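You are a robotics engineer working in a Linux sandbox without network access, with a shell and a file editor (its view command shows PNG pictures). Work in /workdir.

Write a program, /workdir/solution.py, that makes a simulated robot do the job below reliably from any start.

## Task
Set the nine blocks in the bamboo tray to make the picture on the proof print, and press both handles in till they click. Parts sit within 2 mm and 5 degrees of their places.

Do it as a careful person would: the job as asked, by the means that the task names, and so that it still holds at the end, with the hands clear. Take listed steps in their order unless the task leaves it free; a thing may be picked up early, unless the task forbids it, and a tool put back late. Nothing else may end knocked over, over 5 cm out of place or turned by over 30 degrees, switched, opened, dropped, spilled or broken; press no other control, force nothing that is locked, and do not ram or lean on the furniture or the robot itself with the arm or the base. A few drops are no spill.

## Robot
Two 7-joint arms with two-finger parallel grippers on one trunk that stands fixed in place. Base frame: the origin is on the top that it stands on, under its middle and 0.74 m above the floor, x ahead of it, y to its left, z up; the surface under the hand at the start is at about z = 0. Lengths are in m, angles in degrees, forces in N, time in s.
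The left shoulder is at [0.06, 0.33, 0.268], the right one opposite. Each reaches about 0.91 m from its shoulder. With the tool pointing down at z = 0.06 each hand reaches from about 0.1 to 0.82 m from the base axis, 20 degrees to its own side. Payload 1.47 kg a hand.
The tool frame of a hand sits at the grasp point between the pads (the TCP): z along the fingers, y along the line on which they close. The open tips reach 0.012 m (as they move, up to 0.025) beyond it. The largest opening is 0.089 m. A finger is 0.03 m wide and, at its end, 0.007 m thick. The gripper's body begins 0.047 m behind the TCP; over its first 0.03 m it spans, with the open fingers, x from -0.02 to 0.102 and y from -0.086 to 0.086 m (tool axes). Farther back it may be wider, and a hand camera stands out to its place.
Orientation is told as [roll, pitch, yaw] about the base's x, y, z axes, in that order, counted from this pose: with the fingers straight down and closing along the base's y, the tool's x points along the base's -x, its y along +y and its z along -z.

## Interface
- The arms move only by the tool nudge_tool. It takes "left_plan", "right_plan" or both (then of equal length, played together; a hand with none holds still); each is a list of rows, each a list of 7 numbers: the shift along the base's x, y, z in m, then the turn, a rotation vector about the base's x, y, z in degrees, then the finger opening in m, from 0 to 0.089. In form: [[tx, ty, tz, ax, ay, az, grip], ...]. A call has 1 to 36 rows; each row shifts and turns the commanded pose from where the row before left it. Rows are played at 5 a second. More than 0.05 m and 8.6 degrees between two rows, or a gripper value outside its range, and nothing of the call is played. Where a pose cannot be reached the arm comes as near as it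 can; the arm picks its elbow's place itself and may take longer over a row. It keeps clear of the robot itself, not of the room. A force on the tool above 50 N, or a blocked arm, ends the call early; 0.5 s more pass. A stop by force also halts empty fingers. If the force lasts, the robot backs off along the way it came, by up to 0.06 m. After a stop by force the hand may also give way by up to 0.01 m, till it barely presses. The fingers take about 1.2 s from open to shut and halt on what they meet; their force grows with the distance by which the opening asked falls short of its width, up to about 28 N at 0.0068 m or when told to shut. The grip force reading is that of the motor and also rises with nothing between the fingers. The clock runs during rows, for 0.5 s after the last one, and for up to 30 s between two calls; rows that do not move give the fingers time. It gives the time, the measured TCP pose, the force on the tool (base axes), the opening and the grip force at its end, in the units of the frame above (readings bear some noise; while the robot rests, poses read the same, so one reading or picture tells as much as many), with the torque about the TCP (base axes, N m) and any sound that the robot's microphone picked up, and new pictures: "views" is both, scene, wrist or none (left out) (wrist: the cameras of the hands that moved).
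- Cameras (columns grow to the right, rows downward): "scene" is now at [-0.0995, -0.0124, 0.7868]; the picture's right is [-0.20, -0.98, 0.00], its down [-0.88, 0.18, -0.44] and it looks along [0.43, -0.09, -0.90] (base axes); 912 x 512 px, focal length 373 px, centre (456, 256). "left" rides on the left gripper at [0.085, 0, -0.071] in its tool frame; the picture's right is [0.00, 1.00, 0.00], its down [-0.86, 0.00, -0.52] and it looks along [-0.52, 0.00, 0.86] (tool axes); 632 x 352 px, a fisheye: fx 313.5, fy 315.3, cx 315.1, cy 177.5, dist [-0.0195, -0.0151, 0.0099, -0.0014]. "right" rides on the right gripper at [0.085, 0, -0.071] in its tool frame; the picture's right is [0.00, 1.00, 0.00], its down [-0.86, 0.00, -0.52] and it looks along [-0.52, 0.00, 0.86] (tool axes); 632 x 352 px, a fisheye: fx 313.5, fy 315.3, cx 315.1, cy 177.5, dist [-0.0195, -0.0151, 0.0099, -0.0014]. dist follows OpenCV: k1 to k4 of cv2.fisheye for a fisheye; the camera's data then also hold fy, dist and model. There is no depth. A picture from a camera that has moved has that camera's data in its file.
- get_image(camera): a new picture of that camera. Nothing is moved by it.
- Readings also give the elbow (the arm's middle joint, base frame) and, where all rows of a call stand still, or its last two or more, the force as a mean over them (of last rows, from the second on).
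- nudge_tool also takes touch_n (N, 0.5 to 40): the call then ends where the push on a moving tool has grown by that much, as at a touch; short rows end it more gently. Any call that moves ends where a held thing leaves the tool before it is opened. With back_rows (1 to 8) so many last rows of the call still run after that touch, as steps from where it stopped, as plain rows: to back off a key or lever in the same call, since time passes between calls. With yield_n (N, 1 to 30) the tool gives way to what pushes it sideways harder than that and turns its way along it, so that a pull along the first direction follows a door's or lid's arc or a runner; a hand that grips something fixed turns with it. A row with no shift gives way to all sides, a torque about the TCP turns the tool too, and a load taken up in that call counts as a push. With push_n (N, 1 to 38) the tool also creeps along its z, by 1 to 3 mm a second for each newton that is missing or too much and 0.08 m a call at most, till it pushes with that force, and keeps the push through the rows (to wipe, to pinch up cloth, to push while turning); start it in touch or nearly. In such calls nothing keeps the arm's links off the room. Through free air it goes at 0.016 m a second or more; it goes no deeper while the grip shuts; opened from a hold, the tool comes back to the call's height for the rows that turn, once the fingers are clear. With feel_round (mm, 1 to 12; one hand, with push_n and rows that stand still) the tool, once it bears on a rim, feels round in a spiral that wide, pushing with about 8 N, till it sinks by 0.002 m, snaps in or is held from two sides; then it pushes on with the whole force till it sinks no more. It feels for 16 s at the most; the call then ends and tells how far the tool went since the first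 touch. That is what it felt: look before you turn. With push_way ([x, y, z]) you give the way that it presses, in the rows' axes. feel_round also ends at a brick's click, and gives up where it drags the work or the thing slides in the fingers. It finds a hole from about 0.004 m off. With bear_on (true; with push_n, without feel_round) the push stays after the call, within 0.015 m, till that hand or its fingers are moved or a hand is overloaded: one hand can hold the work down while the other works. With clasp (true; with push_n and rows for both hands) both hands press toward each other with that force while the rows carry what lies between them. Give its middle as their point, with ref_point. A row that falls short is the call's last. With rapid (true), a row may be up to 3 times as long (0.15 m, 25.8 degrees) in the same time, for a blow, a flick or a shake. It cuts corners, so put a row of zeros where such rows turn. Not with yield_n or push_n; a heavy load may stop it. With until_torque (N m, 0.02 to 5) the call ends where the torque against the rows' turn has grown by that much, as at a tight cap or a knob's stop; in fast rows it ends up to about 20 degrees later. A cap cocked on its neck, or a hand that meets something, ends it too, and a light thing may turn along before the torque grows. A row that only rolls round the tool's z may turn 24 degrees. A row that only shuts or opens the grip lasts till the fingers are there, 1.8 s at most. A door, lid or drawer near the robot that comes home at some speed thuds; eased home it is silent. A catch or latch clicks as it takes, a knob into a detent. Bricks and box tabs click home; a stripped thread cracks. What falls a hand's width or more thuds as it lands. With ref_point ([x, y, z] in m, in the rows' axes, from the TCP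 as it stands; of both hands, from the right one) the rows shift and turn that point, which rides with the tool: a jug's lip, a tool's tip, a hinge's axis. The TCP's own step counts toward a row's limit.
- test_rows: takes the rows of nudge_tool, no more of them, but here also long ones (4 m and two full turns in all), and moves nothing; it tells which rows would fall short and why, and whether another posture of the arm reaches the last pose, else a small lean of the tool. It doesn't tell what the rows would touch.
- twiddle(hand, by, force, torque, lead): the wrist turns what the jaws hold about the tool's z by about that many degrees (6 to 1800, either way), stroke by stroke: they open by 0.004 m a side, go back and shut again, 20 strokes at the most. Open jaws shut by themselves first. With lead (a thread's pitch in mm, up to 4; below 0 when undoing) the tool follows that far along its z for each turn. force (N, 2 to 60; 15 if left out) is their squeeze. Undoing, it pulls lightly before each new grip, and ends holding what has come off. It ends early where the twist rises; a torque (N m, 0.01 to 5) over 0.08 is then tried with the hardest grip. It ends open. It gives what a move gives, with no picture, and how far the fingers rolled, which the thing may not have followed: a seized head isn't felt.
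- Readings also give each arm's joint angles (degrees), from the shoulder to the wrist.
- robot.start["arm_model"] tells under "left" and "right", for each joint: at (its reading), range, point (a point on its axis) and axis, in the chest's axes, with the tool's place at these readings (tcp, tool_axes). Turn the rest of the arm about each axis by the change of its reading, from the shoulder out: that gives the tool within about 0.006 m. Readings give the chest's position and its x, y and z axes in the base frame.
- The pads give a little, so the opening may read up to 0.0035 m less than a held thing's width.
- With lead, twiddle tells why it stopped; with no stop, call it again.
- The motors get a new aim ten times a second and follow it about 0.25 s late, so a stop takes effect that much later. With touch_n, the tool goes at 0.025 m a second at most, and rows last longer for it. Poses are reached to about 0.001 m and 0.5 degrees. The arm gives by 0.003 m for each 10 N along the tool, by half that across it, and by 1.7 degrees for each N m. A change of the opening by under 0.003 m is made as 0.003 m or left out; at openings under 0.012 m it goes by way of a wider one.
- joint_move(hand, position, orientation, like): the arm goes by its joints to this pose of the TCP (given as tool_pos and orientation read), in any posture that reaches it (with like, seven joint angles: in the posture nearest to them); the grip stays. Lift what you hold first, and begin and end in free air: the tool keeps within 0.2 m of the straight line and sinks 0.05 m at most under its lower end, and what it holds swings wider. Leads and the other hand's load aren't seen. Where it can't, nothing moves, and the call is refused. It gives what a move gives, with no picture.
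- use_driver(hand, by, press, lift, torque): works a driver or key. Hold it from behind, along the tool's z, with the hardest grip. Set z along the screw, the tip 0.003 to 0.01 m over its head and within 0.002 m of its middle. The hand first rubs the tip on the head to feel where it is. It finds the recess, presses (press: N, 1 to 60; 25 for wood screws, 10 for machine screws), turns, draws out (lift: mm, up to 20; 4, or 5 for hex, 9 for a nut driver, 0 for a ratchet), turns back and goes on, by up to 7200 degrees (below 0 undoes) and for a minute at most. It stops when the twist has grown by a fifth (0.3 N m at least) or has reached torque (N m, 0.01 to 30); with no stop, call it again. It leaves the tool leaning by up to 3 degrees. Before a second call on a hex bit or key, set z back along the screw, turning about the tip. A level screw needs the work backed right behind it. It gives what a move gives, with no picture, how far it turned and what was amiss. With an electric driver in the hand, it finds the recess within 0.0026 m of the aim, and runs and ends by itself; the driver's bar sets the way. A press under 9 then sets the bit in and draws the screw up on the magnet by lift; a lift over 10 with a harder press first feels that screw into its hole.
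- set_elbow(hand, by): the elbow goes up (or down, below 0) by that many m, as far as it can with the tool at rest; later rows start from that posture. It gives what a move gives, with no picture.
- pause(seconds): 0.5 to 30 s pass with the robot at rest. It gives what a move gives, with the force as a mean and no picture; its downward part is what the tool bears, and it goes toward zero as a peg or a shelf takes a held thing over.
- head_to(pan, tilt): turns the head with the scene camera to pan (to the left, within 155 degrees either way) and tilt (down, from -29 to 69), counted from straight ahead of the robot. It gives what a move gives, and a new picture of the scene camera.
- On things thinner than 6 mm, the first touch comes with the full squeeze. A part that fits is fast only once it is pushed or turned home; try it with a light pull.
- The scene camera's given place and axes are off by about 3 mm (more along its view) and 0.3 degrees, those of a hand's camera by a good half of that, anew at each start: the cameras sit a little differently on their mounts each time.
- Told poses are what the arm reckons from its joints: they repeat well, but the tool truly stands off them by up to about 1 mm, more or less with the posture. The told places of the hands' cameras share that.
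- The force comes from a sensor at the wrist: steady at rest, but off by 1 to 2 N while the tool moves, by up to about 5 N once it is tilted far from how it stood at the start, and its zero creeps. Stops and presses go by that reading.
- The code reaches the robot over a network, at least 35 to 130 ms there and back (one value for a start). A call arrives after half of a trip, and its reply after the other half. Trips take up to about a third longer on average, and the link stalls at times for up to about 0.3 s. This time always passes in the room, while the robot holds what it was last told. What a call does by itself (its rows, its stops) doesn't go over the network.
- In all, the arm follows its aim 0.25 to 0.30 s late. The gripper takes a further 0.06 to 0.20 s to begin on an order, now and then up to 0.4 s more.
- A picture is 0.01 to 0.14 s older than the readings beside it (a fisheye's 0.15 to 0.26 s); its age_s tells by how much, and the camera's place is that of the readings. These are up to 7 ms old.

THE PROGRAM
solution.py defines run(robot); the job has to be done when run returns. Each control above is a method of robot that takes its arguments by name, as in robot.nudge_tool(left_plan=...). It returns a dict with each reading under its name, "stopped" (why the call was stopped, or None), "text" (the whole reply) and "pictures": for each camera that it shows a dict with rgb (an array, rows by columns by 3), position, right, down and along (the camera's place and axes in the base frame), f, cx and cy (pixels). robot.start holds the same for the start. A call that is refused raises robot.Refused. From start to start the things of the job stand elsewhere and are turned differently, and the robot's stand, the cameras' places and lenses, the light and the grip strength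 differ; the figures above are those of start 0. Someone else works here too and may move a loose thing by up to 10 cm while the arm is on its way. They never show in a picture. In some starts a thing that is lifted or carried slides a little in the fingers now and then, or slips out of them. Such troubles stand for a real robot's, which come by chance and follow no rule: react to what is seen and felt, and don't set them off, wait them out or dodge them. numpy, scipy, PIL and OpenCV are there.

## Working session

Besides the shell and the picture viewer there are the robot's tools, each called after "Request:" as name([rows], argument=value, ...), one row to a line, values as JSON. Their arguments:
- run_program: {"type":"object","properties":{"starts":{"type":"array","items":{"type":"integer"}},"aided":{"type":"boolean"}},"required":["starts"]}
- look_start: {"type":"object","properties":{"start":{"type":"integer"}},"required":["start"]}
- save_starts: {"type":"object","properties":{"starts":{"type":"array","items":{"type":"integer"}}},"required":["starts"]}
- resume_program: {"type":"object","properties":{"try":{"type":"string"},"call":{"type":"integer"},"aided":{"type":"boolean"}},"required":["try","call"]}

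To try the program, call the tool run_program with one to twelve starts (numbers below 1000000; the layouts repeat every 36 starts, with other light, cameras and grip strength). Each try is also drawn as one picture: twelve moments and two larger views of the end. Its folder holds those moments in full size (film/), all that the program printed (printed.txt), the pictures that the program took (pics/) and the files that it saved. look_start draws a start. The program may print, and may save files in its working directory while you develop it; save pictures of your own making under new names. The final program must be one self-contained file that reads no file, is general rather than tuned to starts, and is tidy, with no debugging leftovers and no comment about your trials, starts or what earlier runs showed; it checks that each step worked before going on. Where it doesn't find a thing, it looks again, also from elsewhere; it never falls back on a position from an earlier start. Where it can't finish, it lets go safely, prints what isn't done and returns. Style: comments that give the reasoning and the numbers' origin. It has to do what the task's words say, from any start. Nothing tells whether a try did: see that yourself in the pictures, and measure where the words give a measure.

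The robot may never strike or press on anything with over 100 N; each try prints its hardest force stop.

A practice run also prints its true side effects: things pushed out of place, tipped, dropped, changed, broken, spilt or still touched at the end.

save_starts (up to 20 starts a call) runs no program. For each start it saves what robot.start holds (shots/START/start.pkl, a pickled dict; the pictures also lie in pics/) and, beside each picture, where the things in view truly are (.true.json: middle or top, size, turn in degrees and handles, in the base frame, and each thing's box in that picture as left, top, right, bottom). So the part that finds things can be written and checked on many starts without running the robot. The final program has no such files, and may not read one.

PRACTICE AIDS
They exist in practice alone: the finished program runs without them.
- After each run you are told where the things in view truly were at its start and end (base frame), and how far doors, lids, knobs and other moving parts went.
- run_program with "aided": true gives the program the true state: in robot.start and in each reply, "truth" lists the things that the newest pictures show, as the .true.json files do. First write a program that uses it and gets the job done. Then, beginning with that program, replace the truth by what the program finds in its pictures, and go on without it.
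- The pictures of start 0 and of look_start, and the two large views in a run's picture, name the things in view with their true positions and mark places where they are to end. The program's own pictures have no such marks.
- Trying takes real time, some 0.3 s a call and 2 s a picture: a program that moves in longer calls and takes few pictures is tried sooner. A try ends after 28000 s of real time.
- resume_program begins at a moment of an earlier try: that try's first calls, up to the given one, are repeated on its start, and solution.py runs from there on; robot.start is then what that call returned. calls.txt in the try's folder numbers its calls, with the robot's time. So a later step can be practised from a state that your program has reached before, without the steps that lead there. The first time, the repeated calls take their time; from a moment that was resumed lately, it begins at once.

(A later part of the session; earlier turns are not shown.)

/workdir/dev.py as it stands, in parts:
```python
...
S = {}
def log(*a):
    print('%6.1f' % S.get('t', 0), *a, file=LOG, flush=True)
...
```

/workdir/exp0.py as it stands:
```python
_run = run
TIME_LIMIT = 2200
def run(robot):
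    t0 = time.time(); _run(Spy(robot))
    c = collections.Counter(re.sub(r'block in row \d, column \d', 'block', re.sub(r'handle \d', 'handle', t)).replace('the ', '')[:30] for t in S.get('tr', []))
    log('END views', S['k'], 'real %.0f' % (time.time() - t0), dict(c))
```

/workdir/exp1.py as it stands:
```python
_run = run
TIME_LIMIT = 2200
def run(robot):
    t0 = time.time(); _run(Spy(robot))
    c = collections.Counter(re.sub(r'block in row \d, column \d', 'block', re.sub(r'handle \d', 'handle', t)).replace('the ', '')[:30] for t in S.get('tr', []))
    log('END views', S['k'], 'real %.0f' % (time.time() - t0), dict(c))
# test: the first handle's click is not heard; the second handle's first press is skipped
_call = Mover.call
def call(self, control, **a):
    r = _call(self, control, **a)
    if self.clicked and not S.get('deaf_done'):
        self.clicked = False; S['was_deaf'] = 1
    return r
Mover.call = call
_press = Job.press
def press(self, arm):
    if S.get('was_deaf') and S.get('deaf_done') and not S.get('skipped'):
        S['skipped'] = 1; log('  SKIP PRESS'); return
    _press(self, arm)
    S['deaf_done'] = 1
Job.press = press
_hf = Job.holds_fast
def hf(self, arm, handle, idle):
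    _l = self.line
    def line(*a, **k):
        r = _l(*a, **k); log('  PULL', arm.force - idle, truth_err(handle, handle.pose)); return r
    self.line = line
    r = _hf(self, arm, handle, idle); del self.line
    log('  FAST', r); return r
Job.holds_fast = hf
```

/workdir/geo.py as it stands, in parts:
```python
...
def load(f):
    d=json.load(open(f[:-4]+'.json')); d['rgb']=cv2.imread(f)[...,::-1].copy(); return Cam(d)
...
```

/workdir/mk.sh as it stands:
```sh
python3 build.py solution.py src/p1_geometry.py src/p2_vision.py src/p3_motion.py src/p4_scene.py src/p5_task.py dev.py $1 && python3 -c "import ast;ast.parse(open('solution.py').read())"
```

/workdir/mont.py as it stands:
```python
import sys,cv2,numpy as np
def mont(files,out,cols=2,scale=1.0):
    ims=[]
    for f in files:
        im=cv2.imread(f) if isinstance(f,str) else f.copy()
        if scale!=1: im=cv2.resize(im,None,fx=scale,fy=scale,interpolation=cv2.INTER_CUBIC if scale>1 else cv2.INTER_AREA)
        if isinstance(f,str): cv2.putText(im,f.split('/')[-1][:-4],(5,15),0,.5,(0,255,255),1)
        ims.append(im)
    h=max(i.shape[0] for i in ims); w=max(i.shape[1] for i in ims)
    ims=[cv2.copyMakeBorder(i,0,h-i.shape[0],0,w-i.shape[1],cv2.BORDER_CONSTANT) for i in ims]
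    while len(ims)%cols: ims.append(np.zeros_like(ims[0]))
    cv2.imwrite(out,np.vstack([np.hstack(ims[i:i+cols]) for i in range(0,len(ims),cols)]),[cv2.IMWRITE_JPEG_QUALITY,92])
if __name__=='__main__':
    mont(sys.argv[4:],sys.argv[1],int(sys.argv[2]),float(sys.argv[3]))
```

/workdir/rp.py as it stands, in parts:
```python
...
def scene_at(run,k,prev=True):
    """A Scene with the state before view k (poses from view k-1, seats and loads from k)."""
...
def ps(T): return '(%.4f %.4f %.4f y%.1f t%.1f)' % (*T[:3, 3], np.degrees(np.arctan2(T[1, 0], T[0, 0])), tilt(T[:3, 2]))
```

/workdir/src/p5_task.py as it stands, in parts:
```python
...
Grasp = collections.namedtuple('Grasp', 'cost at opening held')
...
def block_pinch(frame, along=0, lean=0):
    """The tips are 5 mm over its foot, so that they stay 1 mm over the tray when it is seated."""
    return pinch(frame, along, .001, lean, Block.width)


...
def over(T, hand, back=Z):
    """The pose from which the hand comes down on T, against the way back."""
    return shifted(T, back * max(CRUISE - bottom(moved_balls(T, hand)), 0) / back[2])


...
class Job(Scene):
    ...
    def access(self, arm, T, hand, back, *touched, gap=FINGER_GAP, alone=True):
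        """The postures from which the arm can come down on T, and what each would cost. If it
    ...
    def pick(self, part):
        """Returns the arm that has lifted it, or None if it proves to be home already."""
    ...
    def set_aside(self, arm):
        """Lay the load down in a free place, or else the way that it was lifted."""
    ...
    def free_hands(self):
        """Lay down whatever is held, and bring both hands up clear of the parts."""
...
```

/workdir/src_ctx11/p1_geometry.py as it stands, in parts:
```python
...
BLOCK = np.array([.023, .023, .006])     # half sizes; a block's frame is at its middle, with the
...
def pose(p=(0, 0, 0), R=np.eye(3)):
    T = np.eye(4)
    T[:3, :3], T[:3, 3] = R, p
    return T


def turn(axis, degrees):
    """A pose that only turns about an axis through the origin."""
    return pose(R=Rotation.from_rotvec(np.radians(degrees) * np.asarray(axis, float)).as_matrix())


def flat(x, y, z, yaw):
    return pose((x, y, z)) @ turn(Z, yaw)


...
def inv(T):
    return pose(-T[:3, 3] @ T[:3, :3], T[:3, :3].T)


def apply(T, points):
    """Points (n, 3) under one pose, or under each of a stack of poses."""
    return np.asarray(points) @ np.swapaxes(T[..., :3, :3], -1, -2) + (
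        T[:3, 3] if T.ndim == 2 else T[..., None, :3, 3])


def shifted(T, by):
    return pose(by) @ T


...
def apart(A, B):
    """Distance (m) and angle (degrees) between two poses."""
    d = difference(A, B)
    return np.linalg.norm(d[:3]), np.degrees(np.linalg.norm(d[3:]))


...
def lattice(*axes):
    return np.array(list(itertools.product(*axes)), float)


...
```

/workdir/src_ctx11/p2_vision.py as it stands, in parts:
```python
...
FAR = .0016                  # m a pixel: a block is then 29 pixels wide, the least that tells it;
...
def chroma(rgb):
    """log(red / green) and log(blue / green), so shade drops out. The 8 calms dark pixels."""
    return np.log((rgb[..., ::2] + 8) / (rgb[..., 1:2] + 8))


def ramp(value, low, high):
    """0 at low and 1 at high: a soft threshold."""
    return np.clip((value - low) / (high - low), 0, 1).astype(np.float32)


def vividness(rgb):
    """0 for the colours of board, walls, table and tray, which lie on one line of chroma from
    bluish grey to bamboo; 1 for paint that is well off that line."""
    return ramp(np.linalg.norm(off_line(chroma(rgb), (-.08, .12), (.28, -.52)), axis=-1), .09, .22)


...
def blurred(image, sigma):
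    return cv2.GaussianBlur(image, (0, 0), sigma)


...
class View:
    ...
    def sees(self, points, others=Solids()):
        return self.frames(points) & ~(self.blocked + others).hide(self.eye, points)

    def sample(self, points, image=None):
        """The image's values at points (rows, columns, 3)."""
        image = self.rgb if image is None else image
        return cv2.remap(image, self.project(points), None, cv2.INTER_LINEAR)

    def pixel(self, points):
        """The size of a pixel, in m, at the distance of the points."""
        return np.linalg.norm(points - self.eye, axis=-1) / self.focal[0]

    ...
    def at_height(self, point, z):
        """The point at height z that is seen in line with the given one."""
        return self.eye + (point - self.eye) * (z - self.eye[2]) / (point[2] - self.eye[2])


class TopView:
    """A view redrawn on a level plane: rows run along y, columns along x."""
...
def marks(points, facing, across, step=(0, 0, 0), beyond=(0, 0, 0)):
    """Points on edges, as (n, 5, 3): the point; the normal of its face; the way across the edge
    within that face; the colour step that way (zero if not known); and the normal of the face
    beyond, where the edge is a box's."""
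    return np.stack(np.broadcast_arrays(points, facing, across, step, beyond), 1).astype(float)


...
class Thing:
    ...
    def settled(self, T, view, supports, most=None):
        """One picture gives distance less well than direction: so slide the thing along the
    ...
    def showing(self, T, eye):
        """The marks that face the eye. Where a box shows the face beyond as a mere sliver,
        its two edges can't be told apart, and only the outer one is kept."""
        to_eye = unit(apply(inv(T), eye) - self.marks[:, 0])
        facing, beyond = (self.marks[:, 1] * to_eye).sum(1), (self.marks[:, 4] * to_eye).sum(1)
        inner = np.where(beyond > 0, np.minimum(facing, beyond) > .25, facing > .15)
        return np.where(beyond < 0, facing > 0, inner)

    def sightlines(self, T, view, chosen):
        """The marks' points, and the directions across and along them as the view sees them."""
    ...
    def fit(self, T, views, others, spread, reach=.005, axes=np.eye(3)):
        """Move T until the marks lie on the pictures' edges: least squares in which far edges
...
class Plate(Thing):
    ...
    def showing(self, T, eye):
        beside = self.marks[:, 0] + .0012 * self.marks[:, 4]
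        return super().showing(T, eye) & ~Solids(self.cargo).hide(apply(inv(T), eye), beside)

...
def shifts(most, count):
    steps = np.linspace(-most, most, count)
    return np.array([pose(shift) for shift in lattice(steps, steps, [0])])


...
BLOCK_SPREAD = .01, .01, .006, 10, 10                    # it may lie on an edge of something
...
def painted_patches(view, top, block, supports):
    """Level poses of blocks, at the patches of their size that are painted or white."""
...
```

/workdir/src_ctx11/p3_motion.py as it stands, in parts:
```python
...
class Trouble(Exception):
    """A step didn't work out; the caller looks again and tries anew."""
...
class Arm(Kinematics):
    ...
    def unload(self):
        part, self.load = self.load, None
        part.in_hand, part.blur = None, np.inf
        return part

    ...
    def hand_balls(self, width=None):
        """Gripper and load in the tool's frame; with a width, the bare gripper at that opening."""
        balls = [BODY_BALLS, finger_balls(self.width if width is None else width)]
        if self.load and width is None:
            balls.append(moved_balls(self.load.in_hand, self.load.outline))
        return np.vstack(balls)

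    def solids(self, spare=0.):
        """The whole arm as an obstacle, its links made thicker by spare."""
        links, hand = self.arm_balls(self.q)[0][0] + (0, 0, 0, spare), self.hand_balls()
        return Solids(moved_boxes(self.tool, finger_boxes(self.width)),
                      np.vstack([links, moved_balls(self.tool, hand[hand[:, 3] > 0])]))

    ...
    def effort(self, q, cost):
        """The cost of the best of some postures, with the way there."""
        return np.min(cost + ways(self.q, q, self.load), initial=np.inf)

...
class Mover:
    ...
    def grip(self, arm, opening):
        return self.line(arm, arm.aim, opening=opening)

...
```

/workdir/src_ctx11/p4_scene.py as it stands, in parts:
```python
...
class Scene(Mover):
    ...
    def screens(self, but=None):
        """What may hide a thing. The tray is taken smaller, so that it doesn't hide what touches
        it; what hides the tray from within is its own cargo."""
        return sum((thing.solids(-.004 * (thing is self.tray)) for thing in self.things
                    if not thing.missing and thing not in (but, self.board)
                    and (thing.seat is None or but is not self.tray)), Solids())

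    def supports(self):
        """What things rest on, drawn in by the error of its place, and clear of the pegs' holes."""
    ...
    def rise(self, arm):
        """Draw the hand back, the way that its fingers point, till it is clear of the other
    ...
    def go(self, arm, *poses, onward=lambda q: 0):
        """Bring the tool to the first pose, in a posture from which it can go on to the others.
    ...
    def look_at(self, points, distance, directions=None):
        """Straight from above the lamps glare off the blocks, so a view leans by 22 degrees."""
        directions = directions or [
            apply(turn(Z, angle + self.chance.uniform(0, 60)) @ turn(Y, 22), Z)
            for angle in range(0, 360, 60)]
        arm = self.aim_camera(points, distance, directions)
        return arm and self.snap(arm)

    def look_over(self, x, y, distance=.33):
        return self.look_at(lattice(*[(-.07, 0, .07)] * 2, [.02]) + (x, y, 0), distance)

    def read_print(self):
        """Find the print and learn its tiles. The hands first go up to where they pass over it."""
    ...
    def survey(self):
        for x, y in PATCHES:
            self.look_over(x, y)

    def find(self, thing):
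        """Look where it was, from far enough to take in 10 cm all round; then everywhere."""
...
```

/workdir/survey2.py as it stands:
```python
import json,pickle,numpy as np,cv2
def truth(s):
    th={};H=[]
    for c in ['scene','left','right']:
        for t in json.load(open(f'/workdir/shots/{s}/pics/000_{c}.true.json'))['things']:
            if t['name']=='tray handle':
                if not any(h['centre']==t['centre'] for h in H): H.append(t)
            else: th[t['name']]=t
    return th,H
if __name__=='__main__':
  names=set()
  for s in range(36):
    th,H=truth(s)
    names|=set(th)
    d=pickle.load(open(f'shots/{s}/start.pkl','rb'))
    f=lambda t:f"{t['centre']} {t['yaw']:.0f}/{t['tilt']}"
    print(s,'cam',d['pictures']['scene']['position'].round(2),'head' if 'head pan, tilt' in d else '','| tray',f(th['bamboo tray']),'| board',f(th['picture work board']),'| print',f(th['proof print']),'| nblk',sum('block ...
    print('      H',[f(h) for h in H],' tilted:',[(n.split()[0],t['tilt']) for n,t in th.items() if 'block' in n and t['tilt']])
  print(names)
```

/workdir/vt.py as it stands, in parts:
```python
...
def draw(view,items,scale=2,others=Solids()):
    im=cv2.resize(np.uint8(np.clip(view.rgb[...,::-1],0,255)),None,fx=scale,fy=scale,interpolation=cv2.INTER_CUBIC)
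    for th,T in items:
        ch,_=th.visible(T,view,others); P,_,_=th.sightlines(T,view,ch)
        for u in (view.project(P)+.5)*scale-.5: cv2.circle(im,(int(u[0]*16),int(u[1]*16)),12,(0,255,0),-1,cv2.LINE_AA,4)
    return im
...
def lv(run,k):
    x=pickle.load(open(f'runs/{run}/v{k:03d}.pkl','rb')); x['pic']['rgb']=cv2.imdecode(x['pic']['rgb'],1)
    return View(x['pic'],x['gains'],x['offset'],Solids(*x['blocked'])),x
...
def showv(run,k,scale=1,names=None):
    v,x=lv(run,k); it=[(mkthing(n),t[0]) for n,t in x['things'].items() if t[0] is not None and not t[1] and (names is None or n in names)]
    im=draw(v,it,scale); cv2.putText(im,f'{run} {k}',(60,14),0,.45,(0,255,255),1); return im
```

View /workdir/s.png

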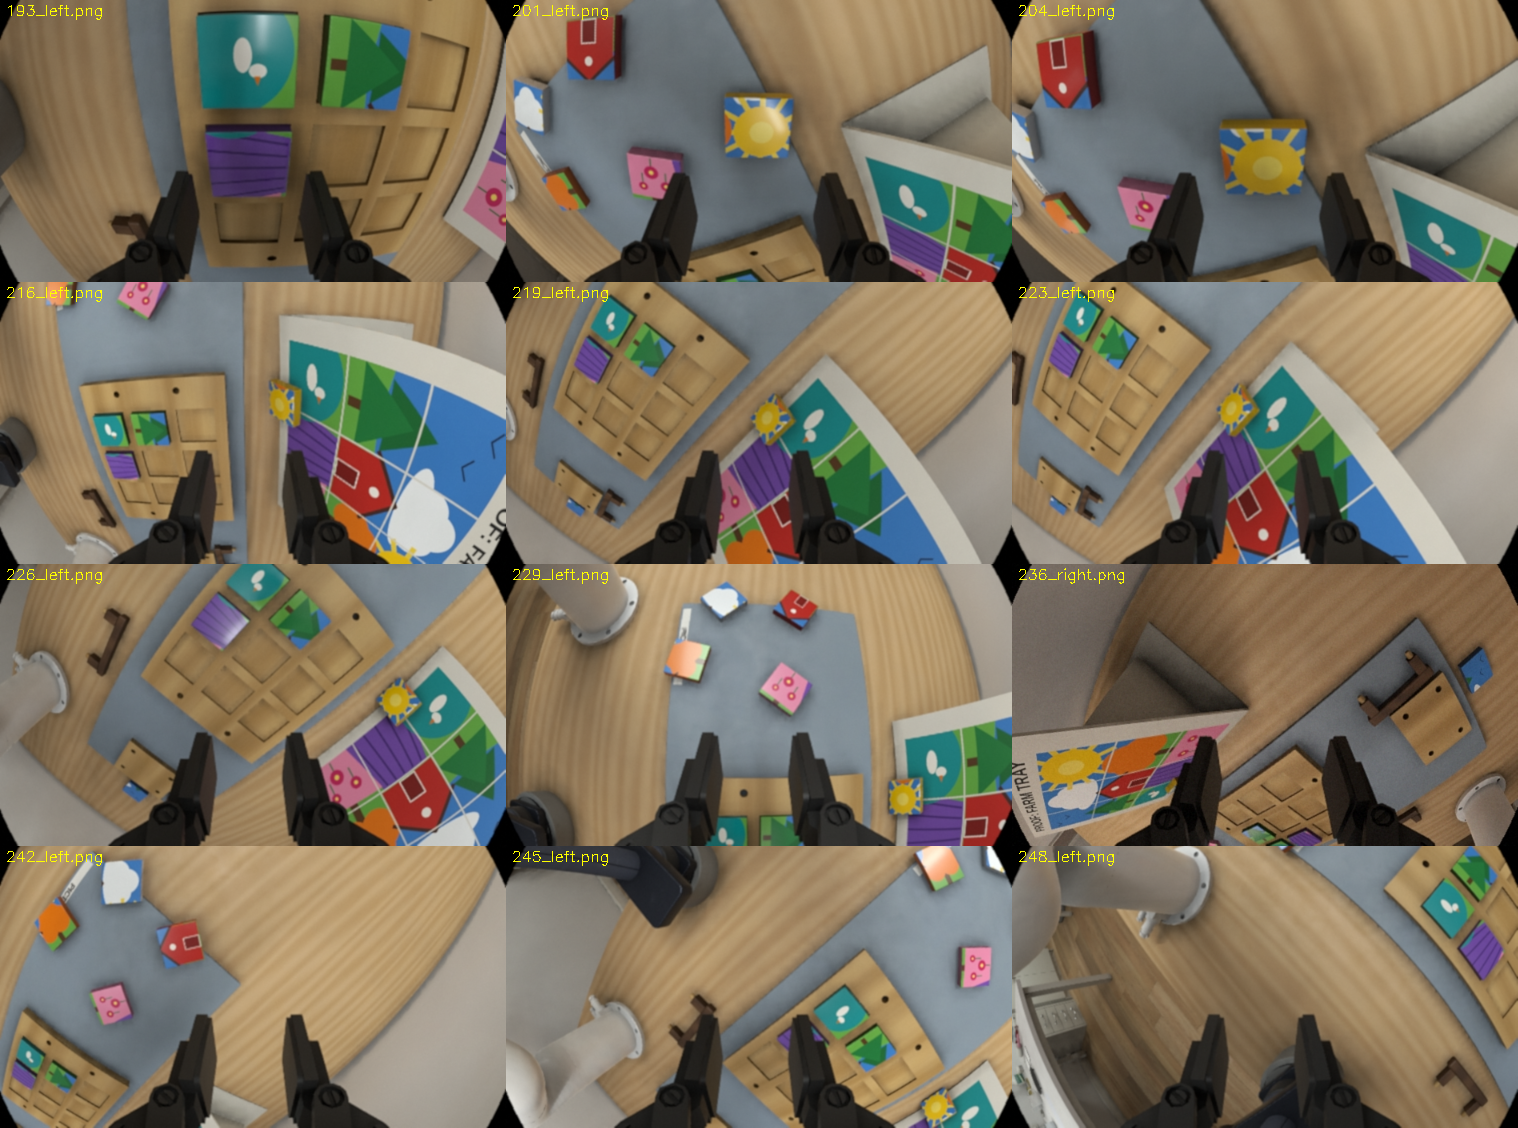

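```bash
cd /workdir; cat rp.py; ls exp*.py; grep -l "resum\|arm_model" exp*.py *.py | sort -u | head; ls shots | head -3; python3 - <<'E'
import pickle
s = pickle.load(open('/workdir/shots/0/start.pkl','rb')); print(list(s.keys())); print(s['arm_model']['left'].keys())
E
```

```text
from vt import *
exec(compile(open('/workdir/src/p4_scene.py').read(),'p4','exec'))
def scene_at(run,k,prev=True):
    """A Scene with the state before view k (poses from view k-1, seats and loads from k)."""
    v,x=lv(run,k); p=pickle.load(open(f'/workdir/runs/{run}/v{max(k-1,0):03d}.pkl','rb')) if prev else x
    s=Scene.__new__(Scene); s.print,s.tray,s.board=Print(),make_tray(),make_board(); s.handles=[Handle(1),Handle(2)]; s.back=Back()
    s.tiles=get_tiles(run)
    names=dict(zip(['print','tray','board']+COL+['handle 1','handle 2','back'],s.things))
    for n,t in names.items():
        if n in x['things']:
            t.pose,t.missing,t.in_hand,t.seat=x['things'][n]
            if t.in_hand is None and t.seat is None and n in p['things'] and p['things'][n][0] is not None and p['things'][n][2] is None: t.pose,t.missing=p['things'][n][:2]
    s.tray.fill([t for t in s.things if t.seat is not None])
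    return s,v,x,names
_T={}
def get_tiles(run):
    if run not in _T:
        for k in range(2,12):
            v,x=lv(run,k+1)
            if 'pink' in x['things']: break
        v,x=lv(run,k); _T[run]=(v,x['things']['print'][0])
    return {(i//3,i%3):b for i,b in enumerate(tiles_from(*_T[run]))}
def tr(x,name):
    return [t for t in x['truth'] or [] if t['name']==name]
exec(compile(open('/workdir/src/p5_task.py').read(),'p5','exec'))
def job_at(run,k,prev=False):
    """A Job with the state after view k; arms at their start postures unless given."""
    s,v,x,N=scene_at(run,k,prev); d,A=arms(int(run.split('start')[1]))
    J=Job.__new__(Job); vars(J).update(vars(s)); J.arms=J.left,J.right=A['left'],A['right']
    J.walls,J.setbacks,J.chance=Solids(),[],np.random.default_rng(0); J.views={a:v for a in J.arms}
    return J,v,x,N
def ps(T): return '(%.4f %.4f %.4f y%.1f t%.1f)' % (*T[:3, 3], np.degrees(np.arctan2(T[1, 0], T[0, 0])), tilt(T[:3, 2]))
exp0.py
exp1.py
exp10.py
exp11.py
exp146.py
exp2.py
exp3.py
exp4.py
exp5.py
exp6.py
exp7.py
exp8.py
exp9.py
explib.py
final_ctx10.py
final_ctx11.py
solution.py
0
1
10
['stopped', 'text', 'time', 'left_tool_pos', 'left_orientation', 'left_ft_force', 'left_torque', 'left_grip_width', 'left_gripper_force', 'left_joint angles', 'left_elbow', 'right_tool_pos', 'right_orientation', 'right_ft_force', 'right_torque', 'right_grip_width', 'right_gripper_force', 'right_joint angles', 'right_elbow', 'chest position', 'chest axes', 'head pan, tilt', 'pictures', 'arm_model']
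dict_keys(['at', 'range', 'point', 'axis', 'slides', 'tcp', 'tool_axes'])
```

```bash
cd /workdir; python3 - <<'E'
import pickle
s = pickle.load(open('/workdir/shots/7/start.pkl','rb')) if __import__('os').path.exists('/workdir/shots/7') else pickle.load(open('/workdir/shots/0/start.pkl','rb'))
m = {k: {a: [list(map(float, r)) for r in v[a]] for a in ('point', 'axis', 'range')} for k, v in s['arm_model'].items() if k in ('left', 'right')}
open('exp_res.py', 'w').write('''
ARM_MODEL = %r
_run2 = run
def run(robot):
    if robot.start['time'] > 0:
        print('resumed', robot.start['left_tool_pos'], robot.start['right_tool_pos'], robot.start['stopped'], list(robot.start)[-4:])
        r = robot.nudge_tool(left_plan=[[0, 0, 0, 0, 0, 0, .089]] * 8, right_plan=[[0, 0, 0, 0, 0, 0, .089]] * 8)
        r['pictures'] = {s: robot.get_image(camera=s)['pictures'][s] for s in ('left', 'right')}
        r['arm_model'] = ARM_MODEL
        robot.start = r
    _run2(robot)
''' % m)
import glob
print([pickle.load(open(f,'rb'))['arm_model']['left']['point'][0] for f in sorted(glob.glob('shots/*/start.pkl'))[:8]])
E
cat > exp_edge.py <<'E'
def stand_up(self, block, x, y, yaw, ground):
    """dev: put a block on its edge"""
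    self.find(block)
    global BLOCK_GRASPS
    keep = BLOCK_GRASPS
    BLOCK_GRASPS = [Grasp(0, at, .060, at) for at in (block_pinch(turn(Z, a), -.008 * np.sign(l), l) for a in range(0, 360, 90) for l in (42, -42))]
    arm = self.pick(block); BLOCK_GRASPS = keep
    options = []
    for q, dy in itertools.product(range(0, 360, 90), (0, 20, -20, 40, -40)):
        B = flat(x, y, ground + .023 + .004, yaw + dy) @ turn(Y, 90) @ turn(Z, q)
        T = B @ inv(block.in_hand)
        options.append((arm.effort(*self.access(arm, T, arm.hand_balls(), Z, block)) + abs(dy) * 5, T))
    c, T = min(options, key=cost_of); log('STAND', c)
    if c == np.inf: return self.set_aside(arm)
    self.go(arm, over(T, arm.hand_balls()), T)
    self.line(arm, shifted(T, -.008 * Z), .003, touch_n=3)
    self.grip(arm, .06); arm.unload(); block.missing = False
    self.line(arm, arm.aim @ pose(-.04 * Z), .005); self.rise(arm)
def do(self):
    self.read_print(); self.survey()
    T = self.tiles
    for b, args in ((T[2, 2], (.33, .22, 180, .011)), (T[1, 1], (.22, .10, 90, .011)), (T[0, 1], (.40, .33, -90, .011))):
        try: stand_up(self, b, *args)
        except (Trouble, Slip) as e: self.free_hands()
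    log('STOOD', [(t['name'], t['centre'], t['tilt']) for t in S['truth']])
    for x, y in ((.47, .06), (.33, .22), (.22, .1), (.4, .33)) * 2:
        self.look_over(x, y, .3)
    for x, y in ((.47, .06), (.33, .22)):
        for angle in range(0, 360, 60):
            self.look_at(lattice(*[(-.07, 0, .07)] * 2, [.02]) + (x, y, 0), .3, [apply(turn(Z, angle) @ turn(Y, 45), Z)])
    raise Trouble('data only')
Job.do = do
E
cat exp0.py exp_res.py exp_edge.py > exp1.py; sh mk.sh exp1.py
```

```text
[[0.06, 0.33, 0.0], [0.06, 0.33, 0.0], [0.06, 0.33, 0.0], [0.06, 0.33, 0.0], [0.06, 0.33, 0.0], [0.06, 0.33, 0.0], [0.06, 0.33, 0.0], [0.06, 0.33, 0.0]]
```

Request:
resume_program(try="042_start151", call=181, aided=true)

```text
start 151: the program crashed; ended at 498 s after 99 calls; force stops 0; side effects: none; picture: runs/043_start151/film.png
truly, at the start (base frame, m): bamboo tray middle [0.326, -0.027, 0.019], turned -90.0 degrees; blue picture block middle [0.332, -0.391, 0.013], turned 171.0 degrees; white picture block middle [0.255, 0.321, 0.017], turned -48.0 degrees; yellow picture block middle [0.43, 0.199, 0.017], turned -119.0 degrees; green picture block middle [0.188, -0.294, 0.015], turned 15.0 degrees; red picture block middle [0.353, 0.313, 0.017], turned 145.0 degrees; orange picture block middle [0.216, 0.232, 0.017], turned 76.0 degrees; teal picture block middle [0.434, -0.195, 0.017], turned -162.0 degrees; purple picture block middle [0.088, 0.147, 0.006], turned -13.0 degrees; pink picture block middle [0.334, 0.198, 0.017], turned 144.0 degrees; tray handle middle [0.147, -0.162, 0.007], turned 4.0 degrees; tray handle middle [0.403, -0.299, 0.018], turned -177.0 degrees; proof print middle [0.59, 0.017, 0.133], turned -87.0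 degrees; picture work board middle [0.321, -0.027, 0.011], turned -90.0 degrees; white printed t-shirt middle [0.236, 0.666, 0.024], its own corners (two of the hem, then the upper outer ends) [[0.229, 0.695, 0.001], [0.217, 0.673, 0.001], [0.259, 0.616, 0.001], [0.155, 0.682, 0.007]], the middle of its top edge [0.297, 0.666, 0.01], 23% lying open
truly, at the end (base frame, m): bamboo tray middle [0.326, -0.027, 0.019], turned -90.0 degrees; blue picture block middle [0.331, -0.412, 0.006], turned 177.0 degrees; white picture block middle [0.4, 0.332, 0.023], turned 91.0 degrees; yellow picture block middle [0.492, 0.065, 0.022], turned -88.0 degrees; green picture block middle [0.326, 0.034, 0.029], turned -91.0 degrees; red picture block middle [0.27, -0.228, 0.017], turned 121.0 degrees; orange picture block middle [0.216, 0.232, 0.017], turned 76.0 degrees; teal picture block middle [0.266, 0.033, 0.029], turned -90.0 degrees; purple picture block middle [0.266, -0.027, 0.029], turned -90.0 degrees; pink picture block middle [0.331, 0.22, 0.034], turned 131.0 degrees; tray handle middle [0.147, -0.162, 0.007], turned 4.0 degrees; tray handle middle [0.403, -0.299, 0.018], turned -177.0 degrees; proof print middle [0.59, 0.017, 0.133], turned -88.0 degrees; picture work board middle [0.321, -0.027, 0.011], turned -90.0 degrees; white printed t-shirt middle [0.236, 0.666, 0.024], its own corners (two of the hem, then the upper outer ends) [[0.229, 0.695, 0.001], [0.217, 0.673, 0.001], [0.259, 0.616, 0.001], [0.155, 0.682, 0.007]], the middle of its top edge [0.297, 0.666, 0.01], 23% lying open
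resumed [0.4425, 0.1051, 0.2257] [0.2703, -0.3602, 0.4] None ['chest axes', 'truth', 'pictures', 'arm_model']
Traceback (most recent call last):
  File "solution.py", line 2473, in run
    _run2(robot)
    ~~~~~^^^^^^^
  File "solution.py", line 2460, in run
    t0 = time.time(); _run(Spy(robot))
                      ~~~~^^^^^^^^^^^^
  File "solution.py", line 2348, in run
    job.do()
    ~~~~~~^^
  File "solution.py", line 2498, in do
    log('STOOD', [(t['name'], t['centre'], t['tilt']) for t in S['truth']])
                                           ~^^^^^^^^
KeyError: 'tilt'
```

```bash
cd /workdir; sed -i "s/t\['tilt'\]) for t in S/t.get('tilt')) for t in S/" exp_edge.py; cat exp0.py exp_res.py exp_edge.py > exp1.py; sh mk.sh exp1.py; grep -v "^ *[0-9.]* view.*s$" runs/043_start151/log.txt | cut -c1-260 | head -50
```

```text
   0.0 view 0 call 0 left eye [0.44  0.187 0.294] 6.3s found print(0.5633 0.0159 0.1262 y-87.5 t59.8) found tray(0.3251 -0.0258 0.0277 y-90.0 t0.2)
   0.0 view 1 call 0 right eye [ 0.274 -0.444  0.467] 7.2s found board(0.3196 -0.3134 0.0210 y-90.1 t0.0) found handle 1(0.4021 -0.2986 0.0180 y2.4 t89.9)
 328.1 view 3 call 10 left eye [ 0.239 -0.004  0.22 ] 1.7s found red(0.3513 0.3118 0.0180 y143.3 t1.4)err -1.7 -1.2 1.0 yaw -1.7 tilt 0
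 336.6 view 4 call 15 right eye [ 0.391 -0.412  0.322] 2.9s found blue(0.3295 -0.4109 0.0083 y176.6 t4.7)err -1.5 1.1 2.3 yaw -0.4 tilt 0 found handle 2(0.1446 -0.1599 0.0068 y4.1 t90.0)err -2.4 2.1 -0.2 yaw 0.1 tilt 90
 348.0 view 6 call 21 right eye [ 0.166 -0.089  0.324] 1.5s found green(0.3255 0.0329 0.0299 y-90.9 t1.0)err -0.5 -1.1 0.9 yaw 0.1 tilt 0
 361.1 view 8 call 28 left eye [0.258 0.106 0.322] 1.3s found white(0.2550 0.3206 0.0177 y-47.7 t2.1)err -0.0 -0.4 0.7 yaw 0.3 tilt 0 found orange(0.2158 0.2317 0.0178 y75.9 t2.3)err -0.2 -0.3 0.8 yaw -0.1 tilt 0 found pink(0.3330 0.1973 0.0188 y143.6 t2.9)err
 365.3 view 9 call 31 left eye [0.197 0.12  0.323] 1.8s found purple(0.2600 -0.0222 0.0393 y-19.6 t17.8)err -6.0 4.8 10.3 yaw 70.4 tilt 0
 370.3 == PICK pink
 386.8 view 12 call 42 left eye [0.423 0.321 0.053] 3.3s LOST tray
 386.8   close_on left pink (0.3330 0.1973 0.0188 y143.6 t2.9) err -1.0 -0.7 1.8 yaw -0.4 tilt 0 cost 0 yaw 180 lean 42 at [-0.    -0.024  0.023] open 0.060
 398.2 STAND 398.89301550589914
 416.1 == PICK red
 432.9   close_on left red (0.3520 0.3143 0.0177 y145.1 t1.9) err -1.0 1.3 0.7 yaw 0.1 tilt 0 cost 0 yaw -0 lean 42 at [-0.    -0.024  0.023] open 0.060
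 443.2 STAND inf
 443.2   SET ASIDE red
 456.7 == PICK white
 472.4   close_on left white (0.2553 0.3215 0.0186 y-47.8 t3.4) err 0.3 0.5 1.6 yaw 0.2 tilt 0 cost 0 yaw 90 lean 42 at [0.024 0.    0.023] open 0.060
 482.0 STAND 46.55627304872412
```

Request:
resume_program(try="042_start151", call=181, aided=true)

```text
start 151: the program ran to its end; ended at 606 s after 160 calls; force stops 0; side effects: none; picture: runs/044_start151/film.png
truly, at the start (base frame, m): bamboo tray middle [0.326, -0.027, 0.019], turned -90.0 degrees; blue picture block middle [0.332, -0.391, 0.013], turned 171.0 degrees; white picture block middle [0.255, 0.321, 0.017], turned -48.0 degrees; yellow picture block middle [0.43, 0.199, 0.017], turned -119.0 degrees; green picture block middle [0.188, -0.294, 0.015], turned 15.0 degrees; red picture block middle [0.353, 0.313, 0.017], turned 145.0 degrees; orange picture block middle [0.216, 0.232, 0.017], turned 76.0 degrees; teal picture block middle [0.434, -0.195, 0.017], turned -162.0 degrees; purple picture block middle [0.088, 0.147, 0.006], turned -13.0 degrees; pink picture block middle [0.334, 0.198, 0.017], turned 144.0 degrees; tray handle middle [0.147, -0.162, 0.007], turned 4.0 degrees; tray handle middle [0.403, -0.299, 0.018], turned -177.0 degrees; proof print middle [0.59, 0.017, 0.133], turned -87.0 degrees; picture work board middle [0.321, -0.027, 0.011], turned -90.0 degrees; white printed t-shirt middle [0.236, 0.666, 0.024], its own corners (two of the hem, then the upper outer ends) [[0.229, 0.695, 0.001], [0.217, 0.673, 0.001], [0.259, 0.616, 0.001], [0.155, 0.682, 0.007]], the middle of its top edge [0.297, 0.666, 0.01], 23% lying open
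truly, at the end (base frame, m): bamboo tray middle [0.326, -0.027, 0.019], turned -90.0 degrees; blue picture block middle [0.331, -0.412, 0.006], turned 177.0 degrees; white picture block middle [0.255, 0.321, 0.017], turned -48.0 degrees; yellow picture block middle [0.492, 0.065, 0.022], turned -88.0 degrees; green picture block middle [0.326, 0.034, 0.029], turned -91.0 degrees; red picture block middle [0.318, -0.226, 0.017], turned -151.0 degrees; orange picture block middle [0.216, 0.232, 0.017], turned 76.0 degrees; teal picture block middle [0.266, 0.033, 0.029], turned -90.0 degrees; purple picture block middle [0.266, -0.027, 0.029], turned -90.0 degrees; pink picture block middle [0.33, 0.219, 0.034], turned -131.0 degrees; tray handle middle [0.147, -0.162, 0.007], turned 4.0 degrees; tray handle middle [0.403, -0.299, 0.018], turned -177.0 degrees
resumed [0.4425, 0.1051, 0.2257] [0.2703, -0.3602, 0.4] None ['chest axes', 'truth', 'pictures', 'arm_model']
Not done: data only.
Not in place: block in row 1, column 1; block in row 1, column 2; block in row 1, column 3; block in row 2, column 1; block in row 2, column 2; block in row 2, column 3; block in row 3, column 1; block in row 3, column 2; block in row 3, column 3; handle 1; handle 2
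```

```bash
cd /workdir; sed -n '/STOOD/,$p' runs/044_start151/log.txt | cut -c1-330; cat vt.py | head -60
```

```text
 479.1 STOOD [('bamboo tray', [0.326, -0.027, 0.019], 0), ('blue picture block', [0.331, -0.412, 0.006], 0), ('white picture block', [0.255, 0.321, 0.017], 0), ('yellow picture block', [0.492, 0.065, 0.022], 124), ('green picture block', [0.326, 0.034, 0.029], 0), ('red picture block', [0.318, -0.226, 0.017], 0), ('orange pictur
 485.1 view 17 call 95 left eye [0.485 0.171 0.293] 2.0s
 490.2 view 18 call 98 left eye [0.439 0.249 0.293] 2.5s MOVED 16 white(0.2564 0.3215 0.0190 y-49.0 t5.3)err 1.4 0.5 2.0 yaw -1.0 tilt 0
 496.1 view 19 call 101 left eye [0.315 0.161 0.293] 2.6s
 501.7 view 20 call 104 left eye [0.415 0.442 0.293] 2.5s
 508.1 view 21 call 107 left eye [0.472 0.172 0.294] 1.9s
 513.8 view 22 call 110 left eye [0.424 0.28  0.293] 1.4s
 518.4 view 23 call 113 left eye [0.332 0.096 0.294] 1.4s
 522.6 view 24 call 116 left eye [0.451 0.23  0.293] 1.3s
 527.4 view 25 call 119 left eye [0.577 0.241 0.228] 1.9s
 533.5 view 26 call 122 left eye [0.366 0.244 0.227] 1.9s
 544.3 view 27 call 127 left eye [0.26  0.062 0.229] 1.2s
 549.9 view 28 call 130 left eye [ 0.363 -0.122  0.227] 1.8s
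 554.7 view 29 call 133 left eye [0.54  0.218 0.228] 2.9s
 561.5 view 30 call 136 left eye [0.436 0.402 0.227] 3.0s
 568.8 view 31 call 140 left eye [0.225 0.403 0.228] 2.4s found purple(0.2594 -0.0074 0.0366 y-15.7 t15.9)err -6.6 19.6 7.6 yaw 74.3 tilt 0
 578.5 view 32 call 145 left eye [0.12  0.222 0.229] 3.0s
 585.0 view 33 call 148 left eye [0.222 0.041 0.229] 1.6s
 595.7 view 34 call 153 left eye [0.434 0.037 0.227] 2.1s LOST purple
 595.7   TROUBLE data only
 606.1 END views 34 real 374 {'there is no room to take block': 1, 'data only': 1}
import pickle,time,glob,numpy as np,cv2,sys
np.set_printoptions(precision=3,suppress=True,linewidth=200)
for p in('p1_geometry','p2_vision','p3_motion'): exec(compile(open(f'/workdir/src/{p}.py').read(),p,'exec'))
from survey2 import truth
from mont import mont
_spread=Arm.spread_postures; Arm.spread_postures=lambda s,*a:np.zeros((0,7))
def arms(s):
    d=pickle.load(open(f'shots/{s%36}/start.pkl','rb')); return d,{k:Arm(k,d) for k in('left','right')}
def mkview(pic,last,A,side,gains=(1,1,1),err=(0,0,0)):
    for a in A.values(): a.read(last)
    o=A['left' if side=='right' else 'right']; a=A[side]
    own=Solids(moved_boxes(a.tool,[(T,h+.002) for T,h in finger_boxes(a.width)]),moved_balls(a.tool,finger_balls(a.width)[finger_balls(a.width)[:,3]>0]))
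    return View(pic,gains,err,own+o.solids()+MAST+Solids(balls=np.vstack([x.column_balls() for x in A.values()]+[a.arm_balls(a.q)[0][0][:13]])))
def draw(view,items,scale=2,others=Solids()):
    im=cv2.resize(np.uint8(np.clip(view.rgb[...,::-1],0,255)),None,fx=scale,fy=scale,interpolation=cv2.INTER_CUBIC)
    for th,T in items:
        ch,_=th.visible(T,view,others); P,_,_=th.sightlines(T,view,ch)
        for u in (view.project(P)+.5)*scale-.5: cv2.circle(im,(int(u[0]*16),int(u[1]*16)),12,(0,255,0),-1,cv2.LINE_AA,4)
    return im
def best(th,guesses,view,others=Solids(),sup=None,reach=.005):
    r=[th.check(T,view,others,sup,reach) for T in guesses]
    return max(r,key=lambda x:x[1]) if r else (None,0,0)
def true_print(th):
    p=th['proof print']; return flat(*p['centre'][:2],0,p['yaw'])@pose((.003,-.0965+.0695,.124))@turn(X,60)
def dd(A,B): return np.round(difference(A,B)*[1e3,1e3,1e3,57.3,57.3,57.3],1)
def tiles_from(view,T,n=48):
    return [Block(r,c,view.sample(apply(T,face_points(n,TILE/2)+[(c-1)*TILE,(1-r)*TILE,0]))) for r in range(3) for c in range(3)]
COL='blue white yellow green red orange teal purple pink'.split()
def loadrun(run):
    s=int(run.split('start')[1]); d,A=arms(s); V=[]
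    for f in sorted(glob.glob(run+'/v*.pkl')):
        x=pickle.load(open(f,'rb')); V.append((f.split('/')[-1][:-4],mkview(x['pic'],x['last'],A,x['side'],white_balance(d['pictures'][x['side']]['rgb']))))
    return s,V

def true_sup(th):
    t=th['picture work board']; B=flat(*t['centre'][:2],HOLDER_TOP,t['yaw'])@pose((.29,0,0)); t=th['bamboo tray']; G=flat(*t['centre'][:2],TRAY_TOP,t['yaw'])
    return Solids([(pose((0,0,-.5)),np.array([2,2,.5])),(B@pose((-.29,0,BOARD[2]-HOLDER_TOP)),BOARD-[.003,.003,0]),(B@pose((0,0,-.005)),HOLDER-[.003,.026,0]),(G@pose((0,0,-.012)),TRAY-[.003,.003,0])])
def load1(s,n):
    d,A=arms(s); x=pickle.load(open(f'runs/009_start{s}/{n}.pkl','rb')); return mkview(x['pic'],x['last'],A,x['side'],white_balance(d['pictures'][x['side']]['rgb']))
def lv(run,k):
    x=pickle.load(open(f'runs/{run}/v{k:03d}.pkl','rb')); x['pic']['rgb']=cv2.imdecode(x['pic']['rgb'],1)
    return View(x['pic'],x['gains'],x['offset'],Solids(*x['blocked'])),x
def mkthing(n):
    return {'print':Print,'tray':make_tray,'board':make_board}[n]() if n in('print','tray','board') else Back() if n=='back' else Handle(1) if 'handle' in n else Block(*divmod(COL.index(n),3),np.ones((48,48,3)))
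def showv(run,k,scale=1,names=None):
    v,x=lv(run,k); it=[(mkthing(n),t[0]) for n,t in x['things'].items() if t[0] is not None and not t[1] and (names is None or n in names)]
    im=draw(v,it,scale); cv2.putText(im,f'{run} {k}',(60,14),0,.45,(0,255,255),1); return im
```

```bash
cd /workdir; python3 - <<'E'
from rp import *
run='044_start151'
v,x=lv(run,34); print([(t['name'][:6],t['centre'],t.get('tilt')) for t in x['truth'] if 'block' in t['name']])
ims=[cv2.resize(showv(run,k),None,fx=.75,fy=.75) for k in (17,18,21,22,24,26,27,28,29,30,31,32)]
cv2.imwrite('s.png',np.vstack([np.hstack(ims[i:i+3]) for i in range(0,12,3)]))
E
```

```text
[('blue p', [0.331, -0.412, 0.006], 0), ('white ', [0.255, 0.321, 0.017], 0), ('yellow', [0.492, 0.065, 0.022], 124), ('green ', [0.326, 0.034, 0.029], 0), ('red pi', [0.318, -0.226, 0.017], 0), ('orange', [0.216, 0.232, 0.017], 0), ('teal p', [0.266, 0.033, 0.029], 0), ('purple', [0.266, -0.027, 0.029], 0), ('pink p', [0.33, 0.219, 0.034], 90)]
```

View /workdir/s.png

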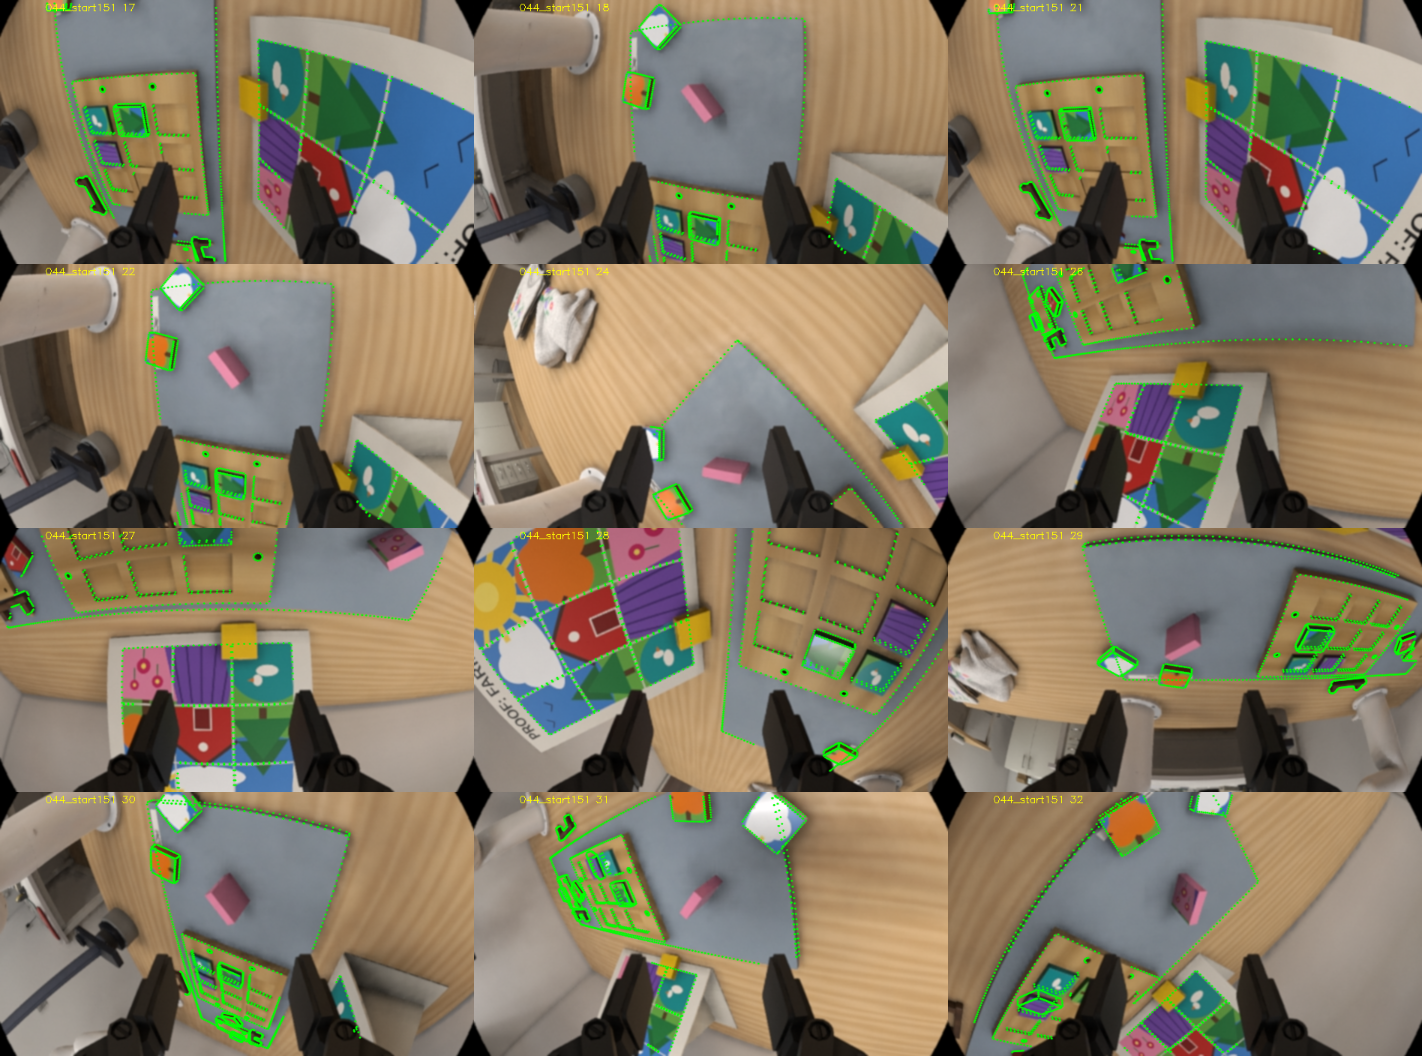

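```bash
cd /workdir; export OMP_NUM_THREADS=1; cat > t_steep.py <<'E'
from rp import *
def steep_guesses(self, view, places, keep=3):
    offsets, found = shifts(.012, 9)[:, :3, 3], []
    for place in places:
        fits = []
        for yaw, slope in lattice(range(0, 360, 15), (45, 60, 75, 90)):
            T = flat(*view.at_height(place, .028), yaw) @ turn(X, slope)
            points, side, _ = self.sightlines(T, view, self.marks[self.showing(T, view.eye)][::2])
            a, b = (view.sample(offsets[:, None] + points + way * side) for way in (-.002, .002))
            score = ramp(np.linalg.norm(a - b, axis=-1) / (a.mean(-1) + 60), .03, .2).mean(1)
            fits.append((shifted(T, offsets[score.argmax()]), score.max()))
        found += sorted(fits, key=lambda f: -f[1])[:keep]
    return found
def top_plain(T, view):
    pts = apply(T, lattice(np.linspace(-.019, .019, 14), [BLOCK[1]], np.linspace(-.003, .003, 3))).reshape(14, 3, 3)
    face = view.sample(pts, blurred(view.rgb, .001 / view.pixel(T[:3, 3])))
    step = np.abs(np.diff(face, 2, 0)).max()
    painted = np.maximum(vividness(face), ramp(chroma(face)[..., 1], -.2, -.1)).mean()
    return ramp(step / (face.max(-1).mean() + 20), .2, .1) * ramp(painted, .5, .9)
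def places_of(s, v):
    top = TopView(v, .022, s.print.solids())
    P = [T[:3, 3] for T in painted_patches(v, top, s.back, s.supports())]
    foot = apply(s.print.pose, lattice(np.arange(-.13, .14, .02), [-.124], [.011]))
    return P + list(foot[v.sees(foot) & (v.pixel(foot) < FAR)])
if __name__ == '__main__':
    run = sys.argv[1]; ims = []
    for k in map(int, sys.argv[2:]):
        s, v, x, N = scene_at(run, k, False); t0 = time.time()
        steep = [t for t in x['truth'] if 'block' in t['name'] and 30 < t['tilt'] < 150]
        out = []
        for T, sc in steep_guesses(s.back, v, places_of(s, v)):
            for share in (1.5, 1):
                T, sup, shown = s.back.fit(T, [v], s.screens(s.back), (*BLOCK_SPREAD, 15), share * .005)
            T = s.back.settled(T, v, s.supports(), .03)
            out.append((sup, shown, sc, top_plain(T, v), T))
        print('view', k, '%.1fs' % (time.time() - t0), len(out), [t['name'][:6] for t in steep if v.sees(np.array([t['centre']]))[0]])
        seen = []
        for sup, shown, sc, pl, T in sorted(out, key=lambda o: -o[0] * ramp(o[1], .4, .7)):
            if any(apart(T, U)[0] < .012 for U in seen) or len(seen) > 4: continue
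            seen.append(T)
            t = min([t for t in x['truth'] if 'block' in t['name']], key=lambda t: np.linalg.norm(t['centre'] - T[:3, 3]))
            print('   sup %.2f shown %.2f rough %.2f plain %.2f' % (sup, shown, sc, pl), ps(T), t['name'][:6], t['tilt'], np.round((T[:3, 3] - t['centre']) * 1e3), '*' * (t in steep and np.linalg.norm(t['centre'] - T[:3, 3]) < .015))
        ims.append(draw(v, [(s.back, T) for T in seen[:3]], 1))
    while len(ims) % 2: ims.append(0 * ims[0])
    cv2.imwrite('s.png', np.vstack([np.hstack(ims[i:i + 2]) for i in range(0, len(ims), 2)]))
E
python3 t_steep.py 044_start151 17 18 22 24 26 27 29 31
```

```text
view 17 4.7s 69 ['yellow']Traceback (most recent call last):
  File "/workdir/t_steep.py", line 42, in <module>
    print('   sup %.2f shown %.2f rough %.2f plain %.2f' % (sup, shown, sc, pl), ps(T), t['name'][:6], t['tilt'], np.round((T[:3, 3] - t['centre']) * 1e3), '*' * (t in steep and np.linalg.norm(t['centre'] - T[:3, 3]) < .015))
                                                                                                                                                            ~~~~^~~~~~~~~~~~~~~~~~~~~~~~~~~~~~~~~~~~~~~~~~~~~~~~~~~~~~~~~~~~~~~~
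TypeError: can't multiply sequence by non-int of type 'numpy.bool'
```

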